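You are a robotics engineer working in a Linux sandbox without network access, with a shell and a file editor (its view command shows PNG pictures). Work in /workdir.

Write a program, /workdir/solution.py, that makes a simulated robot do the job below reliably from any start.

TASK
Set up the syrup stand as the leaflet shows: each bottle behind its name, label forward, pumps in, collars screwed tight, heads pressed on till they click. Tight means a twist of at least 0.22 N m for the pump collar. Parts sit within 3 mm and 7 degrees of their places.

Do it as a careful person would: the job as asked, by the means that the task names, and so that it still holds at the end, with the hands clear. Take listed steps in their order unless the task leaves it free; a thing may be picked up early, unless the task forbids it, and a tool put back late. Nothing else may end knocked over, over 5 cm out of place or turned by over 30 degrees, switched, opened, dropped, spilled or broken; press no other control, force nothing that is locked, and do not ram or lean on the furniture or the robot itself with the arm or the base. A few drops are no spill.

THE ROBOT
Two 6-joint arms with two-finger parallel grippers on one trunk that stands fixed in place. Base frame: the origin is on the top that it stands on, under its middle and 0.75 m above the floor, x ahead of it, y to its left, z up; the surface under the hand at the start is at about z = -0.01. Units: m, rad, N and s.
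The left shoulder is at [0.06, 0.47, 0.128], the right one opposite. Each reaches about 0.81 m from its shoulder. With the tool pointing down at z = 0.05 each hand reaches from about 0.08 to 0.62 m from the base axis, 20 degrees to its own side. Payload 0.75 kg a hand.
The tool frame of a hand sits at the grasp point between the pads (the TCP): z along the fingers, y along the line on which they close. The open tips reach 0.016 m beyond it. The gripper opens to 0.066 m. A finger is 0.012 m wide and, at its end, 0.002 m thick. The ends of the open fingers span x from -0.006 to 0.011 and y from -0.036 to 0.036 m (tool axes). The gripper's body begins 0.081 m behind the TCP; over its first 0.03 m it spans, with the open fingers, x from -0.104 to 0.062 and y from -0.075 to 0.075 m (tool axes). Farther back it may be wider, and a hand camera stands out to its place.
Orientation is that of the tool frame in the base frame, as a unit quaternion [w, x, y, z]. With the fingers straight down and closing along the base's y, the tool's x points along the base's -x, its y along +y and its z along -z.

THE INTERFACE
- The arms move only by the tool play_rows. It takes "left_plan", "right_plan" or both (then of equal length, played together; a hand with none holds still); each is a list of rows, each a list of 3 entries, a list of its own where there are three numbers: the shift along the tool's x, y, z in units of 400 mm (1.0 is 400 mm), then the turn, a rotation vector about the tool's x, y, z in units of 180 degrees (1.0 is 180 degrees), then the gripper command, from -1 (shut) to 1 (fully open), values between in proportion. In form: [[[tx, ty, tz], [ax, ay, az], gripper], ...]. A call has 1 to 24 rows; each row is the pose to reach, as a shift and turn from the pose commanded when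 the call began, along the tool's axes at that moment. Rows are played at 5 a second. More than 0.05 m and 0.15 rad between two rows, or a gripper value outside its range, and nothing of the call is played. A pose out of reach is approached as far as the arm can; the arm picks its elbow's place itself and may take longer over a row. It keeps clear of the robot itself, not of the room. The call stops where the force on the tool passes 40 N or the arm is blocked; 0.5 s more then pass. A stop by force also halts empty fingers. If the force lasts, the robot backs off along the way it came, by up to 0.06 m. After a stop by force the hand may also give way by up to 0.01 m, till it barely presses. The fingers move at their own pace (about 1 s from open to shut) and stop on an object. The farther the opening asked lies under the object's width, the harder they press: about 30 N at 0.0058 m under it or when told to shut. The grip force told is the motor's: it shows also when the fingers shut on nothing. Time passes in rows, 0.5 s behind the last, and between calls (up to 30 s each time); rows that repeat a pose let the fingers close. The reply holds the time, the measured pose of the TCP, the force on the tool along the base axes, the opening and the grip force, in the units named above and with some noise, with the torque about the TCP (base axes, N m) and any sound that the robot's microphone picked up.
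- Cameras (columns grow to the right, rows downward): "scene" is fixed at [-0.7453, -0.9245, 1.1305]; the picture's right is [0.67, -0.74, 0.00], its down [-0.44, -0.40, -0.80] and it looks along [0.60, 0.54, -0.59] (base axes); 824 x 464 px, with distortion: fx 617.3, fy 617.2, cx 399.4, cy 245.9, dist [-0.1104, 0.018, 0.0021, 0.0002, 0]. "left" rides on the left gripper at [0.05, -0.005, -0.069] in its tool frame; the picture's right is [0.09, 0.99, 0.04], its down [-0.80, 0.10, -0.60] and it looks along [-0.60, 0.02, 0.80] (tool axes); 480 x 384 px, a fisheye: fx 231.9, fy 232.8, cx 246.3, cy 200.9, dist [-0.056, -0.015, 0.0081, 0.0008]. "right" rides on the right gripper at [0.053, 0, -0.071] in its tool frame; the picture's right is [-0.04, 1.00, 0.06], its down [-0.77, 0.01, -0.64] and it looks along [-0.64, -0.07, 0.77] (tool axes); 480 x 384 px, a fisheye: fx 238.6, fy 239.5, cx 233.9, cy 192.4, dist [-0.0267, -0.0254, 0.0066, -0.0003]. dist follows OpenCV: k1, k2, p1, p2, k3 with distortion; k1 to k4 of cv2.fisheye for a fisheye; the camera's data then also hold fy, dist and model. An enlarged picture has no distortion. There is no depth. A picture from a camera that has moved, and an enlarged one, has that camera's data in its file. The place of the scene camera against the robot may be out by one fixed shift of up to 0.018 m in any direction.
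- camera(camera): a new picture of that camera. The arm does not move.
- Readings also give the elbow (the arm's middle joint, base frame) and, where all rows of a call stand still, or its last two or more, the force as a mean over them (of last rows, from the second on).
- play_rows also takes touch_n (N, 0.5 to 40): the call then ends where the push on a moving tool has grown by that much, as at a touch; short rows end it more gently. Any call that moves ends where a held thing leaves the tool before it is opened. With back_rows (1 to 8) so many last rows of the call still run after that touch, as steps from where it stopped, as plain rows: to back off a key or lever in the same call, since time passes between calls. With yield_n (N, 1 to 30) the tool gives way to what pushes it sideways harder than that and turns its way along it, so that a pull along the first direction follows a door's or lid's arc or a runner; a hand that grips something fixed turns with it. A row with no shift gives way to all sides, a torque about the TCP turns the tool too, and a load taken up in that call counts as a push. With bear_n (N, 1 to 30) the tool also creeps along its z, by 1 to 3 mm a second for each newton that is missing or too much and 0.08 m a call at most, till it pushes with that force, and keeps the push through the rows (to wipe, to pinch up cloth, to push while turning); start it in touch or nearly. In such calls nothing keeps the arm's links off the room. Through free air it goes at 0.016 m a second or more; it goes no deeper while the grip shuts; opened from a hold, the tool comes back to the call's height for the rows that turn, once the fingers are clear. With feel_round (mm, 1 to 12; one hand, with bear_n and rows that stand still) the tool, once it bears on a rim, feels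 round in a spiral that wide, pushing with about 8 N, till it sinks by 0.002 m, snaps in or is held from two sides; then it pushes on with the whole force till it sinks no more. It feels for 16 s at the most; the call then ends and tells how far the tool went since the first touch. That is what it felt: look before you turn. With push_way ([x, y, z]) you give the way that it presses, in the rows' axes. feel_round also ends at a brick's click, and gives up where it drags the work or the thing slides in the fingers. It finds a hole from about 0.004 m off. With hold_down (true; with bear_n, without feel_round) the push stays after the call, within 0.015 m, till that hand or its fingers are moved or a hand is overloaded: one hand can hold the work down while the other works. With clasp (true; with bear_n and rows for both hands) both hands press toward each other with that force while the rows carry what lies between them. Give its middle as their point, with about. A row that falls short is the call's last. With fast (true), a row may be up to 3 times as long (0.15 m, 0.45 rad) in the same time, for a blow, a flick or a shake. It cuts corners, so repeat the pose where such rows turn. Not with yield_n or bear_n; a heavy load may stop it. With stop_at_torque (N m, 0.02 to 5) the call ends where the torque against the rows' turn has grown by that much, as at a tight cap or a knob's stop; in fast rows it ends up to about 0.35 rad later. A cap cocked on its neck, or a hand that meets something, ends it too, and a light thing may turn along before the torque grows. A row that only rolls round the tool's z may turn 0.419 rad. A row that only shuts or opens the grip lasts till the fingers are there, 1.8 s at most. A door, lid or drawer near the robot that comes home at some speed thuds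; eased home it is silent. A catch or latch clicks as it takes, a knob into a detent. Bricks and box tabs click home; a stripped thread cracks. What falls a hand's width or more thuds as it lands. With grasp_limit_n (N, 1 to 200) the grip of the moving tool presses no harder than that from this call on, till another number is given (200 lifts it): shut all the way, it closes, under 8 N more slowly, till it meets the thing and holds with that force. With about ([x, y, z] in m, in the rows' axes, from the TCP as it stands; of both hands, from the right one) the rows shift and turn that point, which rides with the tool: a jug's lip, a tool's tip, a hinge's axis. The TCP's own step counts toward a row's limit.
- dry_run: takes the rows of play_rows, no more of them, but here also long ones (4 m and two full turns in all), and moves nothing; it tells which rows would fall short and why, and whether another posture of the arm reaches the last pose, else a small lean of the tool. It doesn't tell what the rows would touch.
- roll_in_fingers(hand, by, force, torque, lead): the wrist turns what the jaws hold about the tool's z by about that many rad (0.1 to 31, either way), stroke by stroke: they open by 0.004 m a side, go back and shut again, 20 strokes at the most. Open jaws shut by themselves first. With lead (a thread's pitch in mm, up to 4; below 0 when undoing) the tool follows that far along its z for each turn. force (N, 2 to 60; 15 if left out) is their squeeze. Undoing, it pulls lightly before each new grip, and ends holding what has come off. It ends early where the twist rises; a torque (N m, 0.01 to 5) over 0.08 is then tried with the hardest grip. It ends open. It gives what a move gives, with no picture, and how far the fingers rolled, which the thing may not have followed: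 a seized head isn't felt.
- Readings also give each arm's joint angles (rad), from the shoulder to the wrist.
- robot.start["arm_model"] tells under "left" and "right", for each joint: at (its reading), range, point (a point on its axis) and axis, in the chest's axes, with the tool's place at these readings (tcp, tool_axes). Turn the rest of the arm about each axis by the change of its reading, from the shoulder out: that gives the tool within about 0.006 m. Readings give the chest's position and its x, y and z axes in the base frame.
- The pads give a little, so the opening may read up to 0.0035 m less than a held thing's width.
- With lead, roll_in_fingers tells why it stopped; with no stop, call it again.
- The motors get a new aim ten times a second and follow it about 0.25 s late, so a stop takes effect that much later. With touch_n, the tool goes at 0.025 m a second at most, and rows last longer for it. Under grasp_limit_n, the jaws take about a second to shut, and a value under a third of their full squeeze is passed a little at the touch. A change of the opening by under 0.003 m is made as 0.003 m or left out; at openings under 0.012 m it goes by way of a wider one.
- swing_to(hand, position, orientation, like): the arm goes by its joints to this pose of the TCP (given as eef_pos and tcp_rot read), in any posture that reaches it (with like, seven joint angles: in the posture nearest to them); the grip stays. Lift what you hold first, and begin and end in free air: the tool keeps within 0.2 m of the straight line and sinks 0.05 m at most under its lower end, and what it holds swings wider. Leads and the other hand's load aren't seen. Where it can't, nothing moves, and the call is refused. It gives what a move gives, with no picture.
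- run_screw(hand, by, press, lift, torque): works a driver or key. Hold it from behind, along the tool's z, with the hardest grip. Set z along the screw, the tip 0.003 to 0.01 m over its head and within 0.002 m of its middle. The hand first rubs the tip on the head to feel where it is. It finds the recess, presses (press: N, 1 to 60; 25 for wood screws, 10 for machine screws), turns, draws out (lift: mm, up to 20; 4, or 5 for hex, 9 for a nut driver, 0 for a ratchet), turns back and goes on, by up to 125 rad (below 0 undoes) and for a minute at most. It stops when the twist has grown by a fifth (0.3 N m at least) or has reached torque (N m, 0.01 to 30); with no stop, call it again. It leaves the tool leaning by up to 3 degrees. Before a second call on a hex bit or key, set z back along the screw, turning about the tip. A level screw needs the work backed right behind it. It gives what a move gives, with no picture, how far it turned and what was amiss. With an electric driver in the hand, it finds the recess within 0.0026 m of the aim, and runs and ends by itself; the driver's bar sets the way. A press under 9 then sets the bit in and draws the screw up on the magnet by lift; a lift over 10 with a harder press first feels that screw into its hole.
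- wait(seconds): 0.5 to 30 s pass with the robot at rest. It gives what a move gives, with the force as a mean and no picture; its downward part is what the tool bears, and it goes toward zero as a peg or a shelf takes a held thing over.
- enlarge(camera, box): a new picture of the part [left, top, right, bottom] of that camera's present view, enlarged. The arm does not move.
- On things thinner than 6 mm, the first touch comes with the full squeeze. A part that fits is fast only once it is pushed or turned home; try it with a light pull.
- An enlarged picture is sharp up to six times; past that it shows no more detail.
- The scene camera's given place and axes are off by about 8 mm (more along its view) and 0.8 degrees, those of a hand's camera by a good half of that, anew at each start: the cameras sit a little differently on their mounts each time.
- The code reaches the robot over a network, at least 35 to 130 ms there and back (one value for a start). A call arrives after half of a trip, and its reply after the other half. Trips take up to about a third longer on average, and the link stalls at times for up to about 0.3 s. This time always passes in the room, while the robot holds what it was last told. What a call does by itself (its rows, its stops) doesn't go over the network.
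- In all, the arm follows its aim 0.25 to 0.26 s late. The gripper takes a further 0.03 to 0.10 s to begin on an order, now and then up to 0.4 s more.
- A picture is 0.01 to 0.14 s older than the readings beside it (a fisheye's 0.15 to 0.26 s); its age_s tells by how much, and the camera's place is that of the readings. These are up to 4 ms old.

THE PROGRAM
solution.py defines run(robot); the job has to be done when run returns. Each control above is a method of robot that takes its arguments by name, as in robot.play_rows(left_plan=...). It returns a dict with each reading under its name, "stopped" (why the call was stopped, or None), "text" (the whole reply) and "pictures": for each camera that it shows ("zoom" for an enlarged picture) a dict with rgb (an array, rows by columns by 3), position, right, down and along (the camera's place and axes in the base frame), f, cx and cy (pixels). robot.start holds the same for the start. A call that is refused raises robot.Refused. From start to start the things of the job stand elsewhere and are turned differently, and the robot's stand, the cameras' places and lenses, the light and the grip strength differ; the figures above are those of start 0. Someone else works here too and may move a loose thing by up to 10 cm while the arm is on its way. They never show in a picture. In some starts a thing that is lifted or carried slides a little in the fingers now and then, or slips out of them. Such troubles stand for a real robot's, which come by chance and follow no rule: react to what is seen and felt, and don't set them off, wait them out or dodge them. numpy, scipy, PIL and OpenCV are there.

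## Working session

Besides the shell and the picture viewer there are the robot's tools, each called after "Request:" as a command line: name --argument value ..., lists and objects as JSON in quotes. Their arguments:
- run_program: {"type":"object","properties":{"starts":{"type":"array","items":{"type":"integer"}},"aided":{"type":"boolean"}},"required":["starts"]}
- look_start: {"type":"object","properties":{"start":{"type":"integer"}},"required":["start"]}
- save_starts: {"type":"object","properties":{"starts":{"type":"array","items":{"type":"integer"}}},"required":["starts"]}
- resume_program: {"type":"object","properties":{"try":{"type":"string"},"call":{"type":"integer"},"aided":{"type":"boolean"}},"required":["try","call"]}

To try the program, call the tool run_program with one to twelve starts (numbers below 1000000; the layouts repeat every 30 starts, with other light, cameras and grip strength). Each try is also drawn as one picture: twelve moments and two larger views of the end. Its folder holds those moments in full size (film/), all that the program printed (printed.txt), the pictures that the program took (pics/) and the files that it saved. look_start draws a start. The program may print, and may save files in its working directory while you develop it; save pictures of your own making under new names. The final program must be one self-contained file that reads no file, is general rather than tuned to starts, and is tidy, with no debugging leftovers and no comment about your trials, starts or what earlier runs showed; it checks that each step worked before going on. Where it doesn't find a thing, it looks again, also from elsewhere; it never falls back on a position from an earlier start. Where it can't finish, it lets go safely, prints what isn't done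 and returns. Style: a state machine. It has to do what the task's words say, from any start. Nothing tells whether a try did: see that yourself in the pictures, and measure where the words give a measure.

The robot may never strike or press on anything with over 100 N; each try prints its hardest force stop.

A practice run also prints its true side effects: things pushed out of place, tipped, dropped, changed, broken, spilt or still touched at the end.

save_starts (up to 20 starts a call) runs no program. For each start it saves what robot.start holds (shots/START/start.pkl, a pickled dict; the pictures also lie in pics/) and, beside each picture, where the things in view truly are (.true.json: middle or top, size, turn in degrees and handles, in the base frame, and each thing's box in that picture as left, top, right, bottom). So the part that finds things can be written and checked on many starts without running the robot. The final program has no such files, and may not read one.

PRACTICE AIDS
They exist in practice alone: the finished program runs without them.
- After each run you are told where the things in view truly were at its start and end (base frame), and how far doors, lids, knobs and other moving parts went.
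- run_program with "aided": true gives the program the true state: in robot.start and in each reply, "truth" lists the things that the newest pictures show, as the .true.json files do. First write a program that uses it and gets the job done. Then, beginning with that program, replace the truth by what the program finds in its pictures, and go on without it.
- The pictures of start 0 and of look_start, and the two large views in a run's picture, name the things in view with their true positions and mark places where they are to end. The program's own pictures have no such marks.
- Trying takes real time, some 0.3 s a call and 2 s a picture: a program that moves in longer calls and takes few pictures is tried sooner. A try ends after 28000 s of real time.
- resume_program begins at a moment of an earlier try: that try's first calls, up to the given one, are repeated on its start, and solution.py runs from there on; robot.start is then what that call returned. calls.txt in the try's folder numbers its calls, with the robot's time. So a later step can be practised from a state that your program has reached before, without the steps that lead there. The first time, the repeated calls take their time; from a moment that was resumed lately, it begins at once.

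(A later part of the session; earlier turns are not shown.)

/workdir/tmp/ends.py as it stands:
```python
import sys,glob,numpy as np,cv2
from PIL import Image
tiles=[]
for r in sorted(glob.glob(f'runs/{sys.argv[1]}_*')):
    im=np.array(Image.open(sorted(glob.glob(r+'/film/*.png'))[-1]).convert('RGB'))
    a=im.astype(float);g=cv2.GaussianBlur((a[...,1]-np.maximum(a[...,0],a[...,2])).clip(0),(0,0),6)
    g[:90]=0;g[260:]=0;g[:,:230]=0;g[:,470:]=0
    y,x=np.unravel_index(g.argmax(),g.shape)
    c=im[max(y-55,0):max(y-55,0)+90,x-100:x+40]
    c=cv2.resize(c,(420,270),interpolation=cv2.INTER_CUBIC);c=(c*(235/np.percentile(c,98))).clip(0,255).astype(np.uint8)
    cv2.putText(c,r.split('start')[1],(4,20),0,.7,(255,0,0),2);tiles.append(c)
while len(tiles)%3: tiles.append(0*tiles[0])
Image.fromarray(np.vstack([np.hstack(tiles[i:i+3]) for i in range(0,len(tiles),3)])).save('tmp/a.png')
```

Request:
run_program --starts '[182,183,184,185,187,188,189,190,191,194]'

```text
start 182: the program ran to its end; ended at 1295 s after 746 calls; force stops 0; side effects: none; picture: runs/055_start182/film.png
truly, at the start (base frame, m): vanilla syrup bottle middle [0.142, 0.277, 0.05], turned 160.0 degrees; syrup pump middle [0.243, -0.247, 0.076], turned 25.0 degrees; cherry syrup bottle middle [0.375, 0.115, 0.05], turned -119.0 degrees; syrup pump middle [0.292, -0.267, 0.076], turned 0.0 degrees; mint syrup bottle middle [0.082, 0.083, 0.05], turned -101.0 degrees; syrup pump middle [0.341, -0.287, 0.076], turned 36.0 degrees; pump collar middle [0.247, 0.125, 0.0], turned -93.0 degrees; pump head middle [0.19, -0.029, 0.002], turned 3.0 degrees; pump collar middle [0.203, 0.033, 0.0], turned -92.0 degrees; pump head middle [0.174, -0.174, 0.002], turned -82.0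 degrees; pump collar middle [0.161, -0.111, 0.0], turned -142.0 degrees; pump head middle [0.035, -0.121, 0.002], turned -135.0 degrees; pump holder middle [0.292, -0.267, 0.049], turned -22.0 degrees; syrup stand middle [0.298, -0.052, 0.007], turned -94.0 degrees; syrup stand leaflet middle [0.52, -0.068, 0.124], turned -94.0 degrees; wooden hopper lid middle [0.227, 0.379, 0.001], turned -73.0 degrees
truly, at the end (base frame, m): vanilla syrup bottle middle [0.312, 0.025, 0.06], turned -95.0 degrees; syrup pump middle [0.312, 0.026, 0.087], turned 70.0 degrees; cherry syrup bottle middle [0.306, -0.053, 0.06], turned -96.0 degrees; syrup pump middle [0.305, -0.052, 0.087], turned 13.0 degrees; mint syrup bottle middle [0.301, -0.131, 0.06], turned -96.0 degrees; syrup pump middle [0.3, -0.131, 0.087], turned 8.0 degrees; pump collar middle [0.312, 0.025, 0.115], turned -124.0 degrees; pump head middle [0.298, 0.027, 0.161], turned -94.0 degrees; pump collar middle [0.301, -0.131, 0.115], turned -91.0 degrees; pump head middle [0.291, -0.052, 0.161], turned -92.0 degrees; pump collar middle [0.306, -0.053, 0.115], turned -157.0 degrees; pump head middle [0.286, -0.13, 0.162], turned -94.0 degrees; wooden hopper lid middle [0.227, 0.379, 0.001], turned -73.0 degrees; rubber bellows middle [0.28, 0.525, 0.009], turned -72.0 degrees; timer knob middle [0.195, 0.473, 0.0], turned -70.0 degrees; bean hopper middle [0.367, 0.498, 0.017], turned -92.0 degrees
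The syrup stand is set up.

start 183: the program ran to its end; ended at 1240 s after 741 calls; force stops 0; side effects: none; picture: runs/055_start183/film.png
truly, at the start (base frame, m): vanilla syrup bottle middle [0.29, 0.27, 0.053], turned -102.0 degrees; syrup pump middle [0.278, -0.299, 0.079], turned -62.0 degrees; cherry syrup bottle middle [0.173, 0.076, 0.053], turned -65.0 degrees; syrup pump middle [0.33, -0.314, 0.079], turned 72.0 degrees; mint syrup bottle middle [0.435, 0.22, 0.053], turned 38.0 degrees; syrup pump middle [0.382, -0.329, 0.079], turned -140.0 degrees; pump collar middle [0.278, 0.193, 0.001], turned -98.0 degrees; pump head middle [0.215, -0.071, 0.003], turned -138.0 degrees; pump collar middle [0.279, 0.103, 0.001], turned -103.0 degrees; pump head middle [0.325, -0.194, 0.003], turned -54.0 degrees; pump collar middle [0.271, 0.035, 0.001], turned -91.0 degrees; pump head middle [0.186, -0.19, 0.003], turned -119.0 degrees; pump holder middle [0.33, -0.314, 0.052], turned -16.0 degrees; syrup stand leaflet middle [0.566, -0.135, 0.125], turned -96.0 degrees; syrup stand middle [0.392, -0.023, 0.009], turned -98.0 degrees; wooden hopper lid middle [0.332, 0.394, 0.003], turned -43.0 degrees
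truly, at the end (base frame, m): vanilla syrup bottle middle [0.411, 0.056, 0.063], turned -99.0 degrees; syrup pump middle [0.411, 0.056, 0.091], turned 6.0 degrees; cherry syrup bottle middle [0.401, -0.024, 0.063], turned -99.0 degrees; syrup pump middle [0.401, -0.025, 0.091], turned 123.0 degrees; mint syrup bottle middle [0.389, -0.104, 0.063], turned -99.0 degrees; syrup pump middle [0.39, -0.105, 0.091], turned -132.0 degrees; pump collar middle [0.389, -0.104, 0.12], turned -75.0 degrees; pump head middle [0.397, 0.058, 0.167], turned -97.0 degrees; pump collar middle [0.401, -0.024, 0.12], turned -51.0 degrees; pump head middle [0.375, -0.103, 0.167], turned -97.0 degrees; pump collar middle [0.411, 0.056, 0.12], turned -144.0 degrees; pump head middle [0.387, -0.023, 0.167], turned -97.0 degrees; pump holder middle [0.33, -0.314, 0.052], turned -16.0 degrees; wooden hopper lid middle [0.332, 0.394, 0.003], turned -43.0 degrees; rubber bellows middle [0.284, 0.529, 0.009], turned -89.0 degrees; bean hopper middle [0.385, 0.478, 0.018], turned -117.0 degrees
The syrup stand is set up.

start 184: the program ran to its end; ended at 1322 s after 779 calls; force stops 0; side effects: none; picture: runs/055_start184/film.png
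truly, at the start (base frame, m): vanilla syrup bottle middle [0.313, 0.184, 0.053], turned -32.0 degrees; syrup pump middle [0.358, -0.399, 0.079], turned -163.0 degrees; cherry syrup bottle middle [0.487, 0.154, 0.053], turned -105.0 degrees; syrup pump middle [0.411, -0.395, 0.079], turned -2.0 degrees; mint syrup bottle middle [0.35, 0.305, 0.053], turned -113.0 degrees; syrup pump middle [0.464, -0.391, 0.079], turned -35.0 degrees; pump collar middle [0.206, 0.023, 0.002], turned -88.0 degrees; pump head middle [0.291, -0.12, 0.005], turned -85.0 degrees; pump collar middle [0.298, 0.024, 0.002], turned -122.0 degrees; pump head middle [0.244, -0.195, 0.005], turned -64.0 degrees; pump collar middle [0.247, -0.075, 0.002], turned -110.0 degrees; pump head middle [0.148, -0.089, 0.005], turned -128.0 degrees; syrup stand middle [0.399, -0.071, 0.01], turned -92.0 degrees; pump holder middle [0.411, -0.395, 0.052], turned 4.0 degrees; syrup stand leaflet middle [0.614, -0.077, 0.127], turned -93.0 degrees; finger guard middle [0.423, 0.374, 0.008], turned -133.0 degrees
truly, at the end (base frame, m): vanilla syrup bottle middle [0.411, 0.008, 0.063], turned -93.0 degrees; syrup pump middle [0.41, 0.008, 0.091], turned 176.0 degrees; cherry syrup bottle middle [0.407, -0.072, 0.063], turned -93.0 degrees; syrup pump middle [0.408, -0.072, 0.091], turned 38.0 degrees; mint syrup bottle middle [0.404, -0.151, 0.063], turned -94.0 degrees; syrup pump middle [0.404, -0.151, 0.091], turned -72.0 degrees; pump collar middle [0.411, 0.008, 0.119], turned -131.0 degrees; pump head middle [0.393, -0.072, 0.165], turned -91.0 degrees; pump collar middle [0.404, -0.151, 0.119], turned 150.0 degrees; pump head middle [0.389, -0.151, 0.165], turned -90.0 degrees; pump collar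 middle [0.407, -0.072, 0.119], turned -173.0 degrees; pump head middle [0.396, 0.009, 0.165], turned -94.0 degrees; copper grounds spout middle [0.286, 0.455, 0.013], turned -37.0 degrees; timer knob middle [0.234, 0.406, 0.003], turned -109.0 degrees; wooden hopper lid middle [0.33, 0.394, 0.004], turned -87.0 degrees; rubber bellows middle [0.346, 0.486, 0.011], turned -93.0 degrees
The syrup stand is set up.

start 185: the program ran to its end; ended at 1180 s after 691 calls; force stops 0; side effects: none; picture: runs/055_start185/film.png
truly, at the start (base frame, m): vanilla syrup bottle middle [0.39, 0.275, 0.054], turned 166.0 degrees; syrup pump middle [0.027, -0.296, 0.079], turned 148.0 degrees; cherry syrup bottle middle [0.327, 0.156, 0.054], turned -106.0 degrees; syrup pump middle [0.076, -0.312, 0.079], turned -92.0 degrees; mint syrup bottle middle [0.188, 0.146, 0.054], turned -119.0 degrees; syrup pump middle [0.124, -0.329, 0.079], turned -15.0 degrees; pump collar middle [0.242, 0.064, 0.005], turned -107.0 degrees; pump head middle [0.132, -0.072, 0.007], turned -98.0 degrees; pump collar middle [0.194, 0.012, 0.005], turned -115.0 degrees; pump head middle [0.168, -0.13, 0.007], turned -121.0 degrees; pump collar middle [0.156, -0.021, 0.005], turned -118.0 degrees; pump head middle [0.103, -0.104, 0.007], turned -137.0 degrees; syrup stand leaflet middle [0.48, -0.101, 0.129], turned -112.0 degrees; syrup stand middle [0.295, -0.065, 0.012], turned -105.0 degrees; finger guard middle [0.457, 0.345, 0.01], turned -154.0 degrees; pump holder middle [0.076, -0.312, 0.053], turned -18.0 degrees
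truly, at the end (base frame, m): vanilla syrup bottle middle [0.322, 0.007, 0.063], turned -107.0 degrees; cherry syrup bottle middle [0.302, -0.066, 0.063], turned -104.0 degrees; syrup pump middle [0.303, -0.066, 0.09], turned -92.0 degrees; mint syrup bottle middle [0.283, -0.14, 0.063], turned -105.0 degrees; syrup pump middle [0.283, -0.141, 0.09], turned -26.0 degrees; pump collar middle [0.283, -0.14, 0.117], turned -117.0 degrees; pump head middle [0.289, -0.063, 0.162], turned -105.0 degrees; pump collar middle [0.302, -0.066, 0.118], turned -132.0 degrees; pump head middle [0.309, 0.011, 0.162], turned -106.0 degrees; pump collar middle [0.322, 0.007, 0.118], turned 161.0 degrees; pump head middle [0.269, -0.137, 0.162], turned -105.0 degrees; wooden hopper lid middle [0.307, 0.414, 0.007], turned -128.0 degrees; timer knob middle [0.231, 0.419, 0.005], turned -137.0 degrees; copper grounds spout middle [0.233, 0.533, 0.015], turned -54.0 degrees; rubber bellows middle [0.365, 0.485, 0.014], turned -105.0 degrees; pump holder middle [0.076, -0.312, 0.053], turned -18.0 degrees
The syrup stand is set up.

start 187: the program ran to its end; ended at 1265 s after 713 calls; force stops 0; side effects: none; picture: runs/055_start187/film.png
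truly, at the start (base frame, m): vanilla syrup bottle middle [0.463, 0.366, 0.05], turned -10.0 degrees; syrup pump middle [0.11, -0.307, 0.076], turned -87.0 degrees; cherry syrup bottle middle [0.378, 0.231, 0.05], turned -118.0 degrees; syrup pump middle [0.161, -0.297, 0.076], turned 25.0 degrees; mint syrup bottle middle [0.352, 0.139, 0.05], turned -70.0 degrees; syrup pump middle [0.213, -0.288, 0.076], turned -71.0 degrees; pump collar middle [0.161, 0.103, 0.0], turned -126.0 degrees; pump head middle [0.172, -0.047, 0.002], turned -124.0 degrees; pump collar middle [0.221, 0.082, 0.0], turned 124.0 degrees; pump head middle [0.26, -0.18, 0.002], turned -115.0 degrees; pump collar middle [0.189, 0.006, 0.0], turned -71.0 degrees; pump head middle [0.198, -0.164, 0.002], turned 54.0 degrees; syrup stand middle [0.336, -0.037, 0.007], turned -112.0 degrees; syrup stand leaflet middle [0.532, -0.042, 0.125], turned -104.0 degrees; pump holder middle [0.161, -0.297, 0.049], turned 11.0 degrees; wooden hopper lid middle [0.359, 0.386, 0.002], turned -54.0 degrees
truly, at the end (base frame, m): vanilla syrup bottle middle [0.373, 0.034, 0.06], turned -112.0 degrees; syrup pump middle [0.344, -0.04, 0.087], turned -120.0 degrees; cherry syrup bottle middle [0.344, -0.04, 0.06], turned -114.0 degrees; syrup pump middle [0.314, -0.113, 0.087], turned -22.0 degrees; mint syrup bottle middle [0.314, -0.113, 0.06], turned -112.0 degrees; syrup pump middle [0.372, 0.034, 0.087], turned -150.0 degrees; pump collar middle [0.344, -0.04, 0.115], turned 34.0 degrees; pump head middle [0.359, 0.039, 0.16], turned -112.0 degrees; pump collar middle [0.314, -0.113, 0.115], turned -93.0 degrees; pump head middle [0.301, -0.108, 0.16], turned -111.0 degrees; pump collar middle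 [0.373, 0.034, 0.115], turned 76.0 degrees; pump head middle [0.33, -0.035, 0.16], turned -112.0 degrees; copper grounds spout middle [0.288, 0.484, 0.012], turned -95.0 degrees; timer knob middle [0.237, 0.439, 0.001], turned -138.0 degrees; pump holder middle [0.161, -0.297, 0.049], turned 10.0 degrees; wooden hopper lid middle [0.359, 0.386, 0.002], turned -54.0 degrees
The syrup stand is set up.

start 188: the program ran to its end; ended at 1291 s after 755 calls; force stops 0; side effects: none; picture: runs/055_start188/film.png
truly, at the start (base frame, m): vanilla syrup bottle middle [0.337, 0.137, 0.056], turned 146.0 degrees; syrup pump middle [0.318, -0.417, 0.081], turned 27.0 degrees; cherry syrup bottle middle [0.45, 0.076, 0.056], turned -121.0 degrees; syrup pump middle [0.365, -0.395, 0.081], turned 161.0 degrees; mint syrup bottle middle [0.177, 0.197, 0.056], turned -118.0 degrees; syrup pump middle [0.411, -0.372, 0.081], turned 154.0 degrees; pump collar middle [0.178, 0.008, 0.007], turned -104.0 degrees; pump head middle [0.255, -0.144, 0.009], turned 43.0 degrees; pump collar middle [0.294, 0.054, 0.007], turned -122.0 degrees; pump head middle [0.156, -0.167, 0.009], turned -57.0 degrees; pump collar middle [0.203, -0.114, 0.007], turned -77.0 degrees; pump head middle [0.202, -0.29, 0.009], turned -115.0 degrees; pump holder middle [0.365, -0.395, 0.055], turned 26.0 degrees; syrup stand middle [0.353, -0.099, 0.014], turned -100.0 degrees; syrup stand leaflet middle [0.567, -0.123, 0.131], turned -100.0 degrees; wooden hopper lid middle [0.366, 0.298, 0.009], turned -130.0 degrees
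truly, at the end (base frame, m): vanilla syrup bottle middle [0.374, -0.025, 0.065], turned -102.0 degrees; syrup pump middle [0.374, -0.025, 0.092], turned 19.0 degrees; cherry syrup bottle middle [0.362, -0.1, 0.065], turned -102.0 degrees; syrup pump middle [0.362, -0.1, 0.092], turned 107.0 degrees; mint syrup bottle middle [0.348, -0.176, 0.065], turned -102.0 degrees; syrup pump middle [0.348, -0.176, 0.092], turned 71.0 degrees; pump collar middle [0.374, -0.025, 0.12], turned -170.0 degrees; pump head middle [0.334, -0.173, 0.164], turned -100.0 degrees; pump collar middle [0.362, -0.1, 0.12], turned 143.0 degrees; pump head middle [0.348, -0.098, 0.165], turned -100.0 degrees; pump collar middle [0.348, -0.176, 0.12], turned 124.0 degrees; pump head middle [0.36, -0.023, 0.164], turned -99.0 degrees; copper grounds spout middle [0.287, 0.474, 0.019], turned -55.0 degrees; pump holder middle [0.365, -0.395, 0.055], turned 26.0 degrees; timer knob middle [0.23, 0.388, 0.008], turned -143.0 degrees; rubber bellows middle [0.374, 0.416, 0.015], turned -141.0 degrees
Setback: the collar is not where it was.
The syrup stand is set up.

start 189: the program ran to its end; ended at 1306 s after 781 calls; force stops 0; side effects: none; picture: runs/055_start189/film.png
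truly, at the start (base frame, m): vanilla syrup bottle middle [0.223, 0.15, 0.051], turned -75.0 degrees; syrup pump middle [0.277, -0.358, 0.076], turned 76.0 degrees; cherry syrup bottle middle [0.382, 0.114, 0.051], turned -24.0 degrees; syrup pump middle [0.319, -0.388, 0.076], turned 135.0 degrees; mint syrup bottle middle [0.375, 0.241, 0.051], turned 6.0 degrees; syrup pump middle [0.362, -0.418, 0.076], turned -57.0 degrees; pump collar middle [0.301, 0.138, 0.001], turned -122.0 degrees; pump head middle [0.216, -0.023, 0.003], turned -93.0 degrees; pump collar middle [0.29, -0.006, 0.001], turned -71.0 degrees; pump head middle [0.325, -0.269, 0.003], turned -90.0 degrees; pump collar middle [0.293, 0.065, 0.001], turned -53.0 degrees; pump head middle [0.215, -0.155, 0.003], turned -116.0 degrees; pump holder middle [0.319, -0.388, 0.05], turned -35.0 degrees; syrup stand middle [0.375, -0.072, 0.008], turned -94.0 degrees; syrup stand leaflet middle [0.573, -0.134, 0.125], turned -90.0 degrees; wooden hopper lid middle [0.317, 0.362, 0.003], turned -112.0 degrees
truly, at the end (base frame, m): vanilla syrup bottle middle [0.388, 0.006, 0.06], turned -94.0 degrees; syrup pump middle [0.389, 0.006, 0.087], turned 136.0 degrees; cherry syrup bottle middle [0.383, -0.072, 0.06], turned -96.0 degrees; syrup pump middle [0.383, -0.072, 0.087], turned 163.0 degrees; mint syrup bottle middle [0.377, -0.15, 0.06], turned -95.0 degrees; syrup pump middle [0.378, -0.151, 0.087], turned -64.0 degrees; pump collar middle [0.377, -0.15, 0.115], turned 24.0 degrees; pump head middle [0.374, 0.007, 0.16], turned -94.0 degrees; pump collar middle [0.388, 0.006, 0.115], turned 75.0 degrees; pump head middle [0.363, -0.15, 0.16], turned -94.0 degrees; pump collar middle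 [0.383, -0.072, 0.115], turned 137.0 degrees; pump head middle [0.369, -0.071, 0.16], turned -94.0 degrees; pump holder middle [0.32, -0.388, 0.05], turned -36.0 degrees; rubber bellows middle [0.326, 0.463, 0.01], turned -110.0 degrees; timer knob middle [0.216, 0.437, 0.001], turned -85.0 degrees; copper grounds spout middle [0.299, 0.53, 0.011], turned -98.0 degrees
The syrup stand is set up.

start 190: the program ran to its end; ended at 1245 s after 720 calls; force stops 0; side effects: none; picture: runs/055_start190/film.png
truly, at the start (base frame, m): vanilla syrup bottle middle [0.266, 0.166, 0.054], turned -114.0 degrees; syrup pump middle [0.009, -0.269, 0.08], turned 6.0 degrees; cherry syrup bottle middle [0.243, 0.259, 0.054], turned 4.0 degrees; syrup pump middle [0.061, -0.276, 0.08], turned 145.0 degrees; mint syrup bottle middle [0.344, 0.153, 0.054], turned -74.0 degrees; syrup pump middle [0.112, -0.282, 0.08], turned 171.0 degrees; pump collar middle [0.207, 0.098, 0.005], turned -81.0 degrees; pump head middle [0.22, -0.215, 0.007], turned -151.0 degrees; pump collar middle [0.181, 0.036, 0.005], turned -127.0 degrees; pump head middle [0.136, -0.122, 0.007], turned -85.0 degrees; pump collar middle [0.141, 0.004, 0.005], turned -144.0 degrees; pump head middle [0.101, -0.159, 0.007], turned -121.0 degrees; syrup stand leaflet middle [0.511, -0.002, 0.129], turned -109.0 degrees; syrup stand middle [0.296, -0.055, 0.012], turned -109.0 degrees; pump holder middle [0.061, -0.276, 0.053], turned -7.0 degrees; finger guard middle [0.417, 0.363, 0.01], turned -133.0 degrees
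truly, at the end (base frame, m): vanilla syrup bottle middle [0.33, 0.015, 0.064], turned -110.0 degrees; syrup pump middle [0.33, 0.015, 0.091], turned 24.0 degrees; cherry syrup bottle middle [0.304, -0.058, 0.064], turned -111.0 degrees; syrup pump middle [0.304, -0.058, 0.091], turned 145.0 degrees; mint syrup bottle middle [0.279, -0.131, 0.064], turned -110.0 degrees; syrup pump middle [0.279, -0.131, 0.091], turned 128.0 degrees; pump collar middle [0.304, -0.058, 0.118], turned 24.0 degrees; pump head middle [0.266, -0.127, 0.164], turned -106.0 degrees; pump collar middle [0.279, -0.131, 0.118], turned -5.0 degrees; pump head middle [0.316, 0.019, 0.163], turned -106.0 degrees; pump collar middle [0.33, 0.015, 0.118], turned -98.0 degrees; pump head middle [0.291, -0.054, 0.164], turned -109.0 degrees; timer knob middle [0.246, 0.465, 0.005], turned -123.0 degrees; wooden hopper lid middle [0.326, 0.414, 0.007], turned -77.0 degrees; copper grounds spout middle [0.309, 0.547, 0.016], turned -85.0 degrees; rubber bellows middle [0.368, 0.49, 0.015], turned -105.0 degrees
The syrup stand is set up.

start 191: the program ran to its end; ended at 1331 s after 776 calls; force stops 0; side effects: none; picture: runs/055_start191/film.png
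truly, at the start (base frame, m): vanilla syrup bottle middle [0.377, 0.014, 0.058], turned 103.0 degrees; syrup pump middle [0.398, -0.436, 0.084], turned 106.0 degrees; cherry syrup bottle middle [0.326, 0.091, 0.058], turned -101.0 degrees; syrup pump middle [0.446, -0.461, 0.084], turned 41.0 degrees; mint syrup bottle middle [0.471, 0.061, 0.058], turned -63.0 degrees; syrup pump middle [0.494, -0.486, 0.084], turned 116.0 degrees; pump collar middle [0.218, -0.125, 0.006], turned -67.0 degrees; pump head middle [0.265, -0.231, 0.008], turned -72.0 degrees; pump collar middle [0.232, -0.187, 0.006], turned 17.0 degrees; pump head middle [0.316, -0.28, 0.008], turned -84.0 degrees; pump collar middle [0.278, -0.138, 0.006], turned -9.0 degrees; pump head middle [0.436, -0.355, 0.008], turned 166.0 degrees; pump holder middle [0.446, -0.461, 0.057], turned -28.0 degrees; coffee grinder base middle [0.301, 0.542, 0.079], turned -89.0 degrees; bean hopper middle [0.364, 0.38, 0.023], turned -99.0 degrees; rubber bellows middle [0.282, 0.362, 0.015], turned -96.0 degrees
truly, at the end (base frame, m): vanilla syrup bottle middle [0.413, -0.091, 0.067], turned -78.0 degrees; syrup pump middle [0.413, -0.091, 0.096], turned 161.0 degrees; cherry syrup bottle middle [0.43, -0.17, 0.067], turned -77.0 degrees; syrup pump middle [0.43, -0.17, 0.096], turned 38.0 degrees; mint syrup bottle middle [0.449, -0.25, 0.067], turned -79.0 degrees; syrup pump middle [0.449, -0.25, 0.096], turned 95.0 degrees; pump collar middle [0.413, -0.091, 0.125], turned 148.0 degrees; pump head middle [0.435, -0.254, 0.172], turned -76.0 degrees; pump collar middle [0.43, -0.17, 0.125], turned -113.0 degrees; pump head middle [0.416, -0.174, 0.172], turned -76.0 degrees; pump collar middle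 [0.449, -0.25, 0.125], turned -143.0 degrees; pump head middle [0.399, -0.095, 0.172], turned -77.0 degrees; rubber bellows middle [0.282, 0.362, 0.015], turned -96.0 degrees; coffee grinder base middle [0.301, 0.542, 0.079], turned -89.0 degrees; copper grounds spout middle [0.169, 0.329, 0.017], turned -94.0 degrees; bean hopper middle [0.364, 0.38, 0.023], turned -99.0 degrees
The syrup stand is set up.

start 194: the program ran to its end; ended at 1248 s after 746 calls; force stops 0; side effects: none; picture: runs/055_start194/film.png
truly, at the start (base frame, m): vanilla syrup bottle middle [0.279, 0.323, 0.051], turned -82.0 degrees; syrup pump middle [0.292, -0.367, 0.077], turned 6.0 degrees; cherry syrup bottle middle [0.413, 0.114, 0.051], turned -105.0 degrees; syrup pump middle [0.343, -0.35, 0.077], turned -60.0 degrees; mint syrup bottle middle [0.222, 0.125, 0.051], turned -81.0 degrees; syrup pump middle [0.395, -0.334, 0.077], turned -30.0 degrees; pump collar middle [0.208, 0.034, -0.001], turned -95.0 degrees; pump head middle [0.274, -0.004, 0.001], turned 17.0 degrees; pump collar middle [0.195, -0.217, -0.001], turned 103.0 degrees; pump head middle [0.23, -0.149, 0.001], turned -91.0 degrees; pump collar middle [0.284, -0.064, -0.001], turned -109.0 degrees; pump head middle [0.309, -0.256, 0.001], turned -175.0 degrees; pump holder middle [0.343, -0.35, 0.05], turned 18.0 degrees; syrup stand middle [0.393, -0.078, 0.007], turned -98.0 degrees; syrup stand leaflet middle [0.581, -0.067, 0.123], turned -99.0 degrees; wooden hopper lid middle [0.376, 0.355, 0.001], turned -65.0 degrees
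truly, at the end (base frame, m): vanilla syrup bottle middle [0.412, 0.002, 0.06], turned -99.0 degrees; syrup pump middle [0.413, 0.001, 0.089], turned 39.0 degrees; cherry syrup bottle middle [0.402, -0.079, 0.06], turned -100.0 degrees; syrup pump middle [0.402, -0.079, 0.089], turned -71.0 degrees; mint syrup bottle middle [0.391, -0.159, 0.06], turned -100.0 degrees; syrup pump middle [0.391, -0.159, 0.089], turned -102.0 degrees; pump collar middle [0.412, 0.002, 0.117], turned 13.0 degrees; pump head middle [0.376, -0.157, 0.164], turned -98.0 degrees; pump collar middle [0.402, -0.079, 0.117], turned -115.0 degrees; pump head middle [0.387, -0.077, 0.164], turned -97.0 degrees; pump collar middle [0.391, -0.159, 0.117], turned 0.0 degrees; pump head middle [0.398, 0.003, 0.164], turned -98.0 degrees; pump holder middle [0.344, -0.35, 0.05], turned 17.0 degrees; copper grounds spout middle [0.298, 0.494, 0.012], turned -94.0 degrees; timer knob middle [0.349, 0.444, 0.0], turned -153.0 degrees; wooden hopper lid middle [0.376, 0.355, 0.001], turned -65.0 degrees
The syrup stand is set up.
```

```bash
cd /workdir; cmp solution.py tmp/final_052.py && echo same; python3 tmp/ends.py 055; grep -H Setback runs/05[35]_*/printed.txt | cut -c10-100; grep -n "TIGHT" solution.py | head -4
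```

```text
same
start179/printed.txt:Setback: the collar is not where it was.
start181/printed.txt:Setback: the mint bottle has slid in the fingers.
start181/printed.txt:Setback: the head is not where it was.
start192/printed.txt:Setback: the collar is not where it was.
start193/printed.txt:Setback: the pump's tube misses the bottle.
start193/printed.txt:Setback: the pump's tube misses the bottle.
start193/printed.txt:Setback: the pump's tube misses the bottle.
start195/printed.txt:Setback: the left arm was stopped: stopped in row 7 (left hand): the h
start188/printed.txt:Setback: the collar is not where it was.
2068:SEATED_TWIST, TIGHT_TWIST = 0.12, 0.38
2131:        if twist(arm) > TIGHT_TWIST:
```

View /workdir/tmp/a.png

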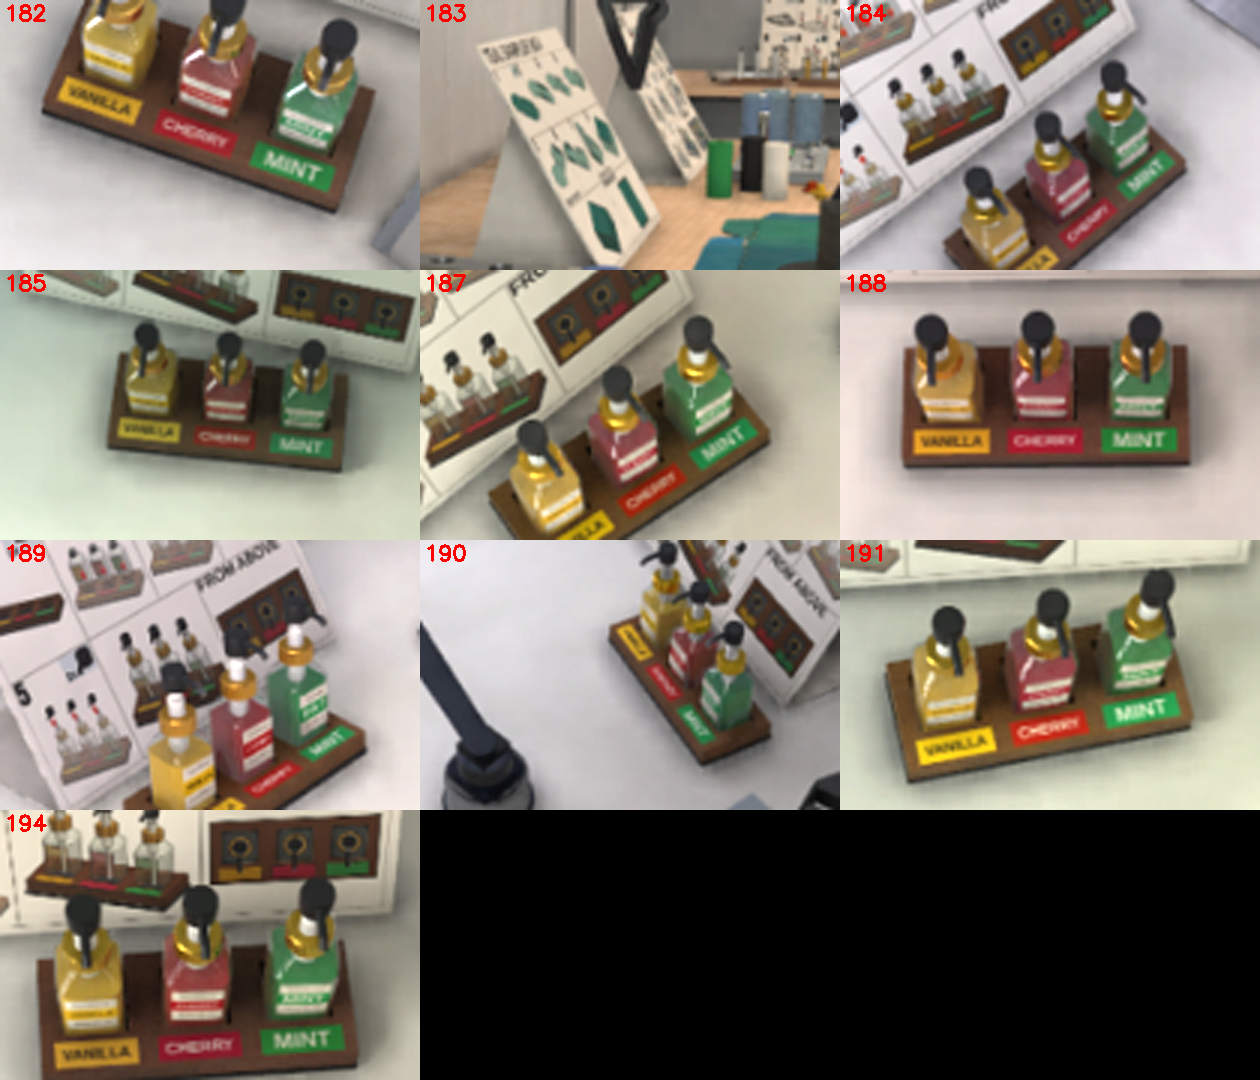

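View /workdir/runs/055_start183/film.png

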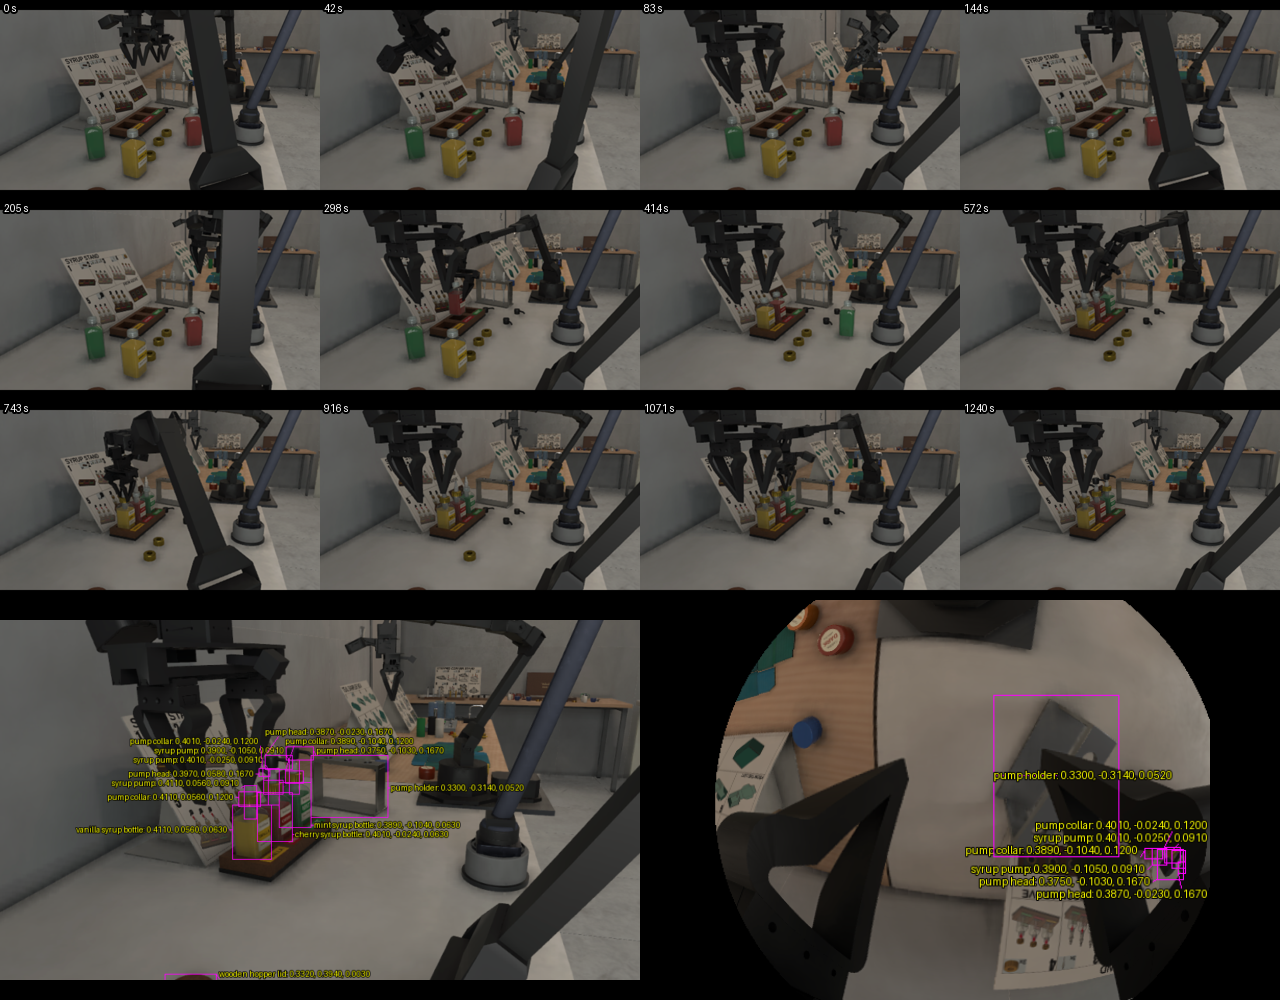

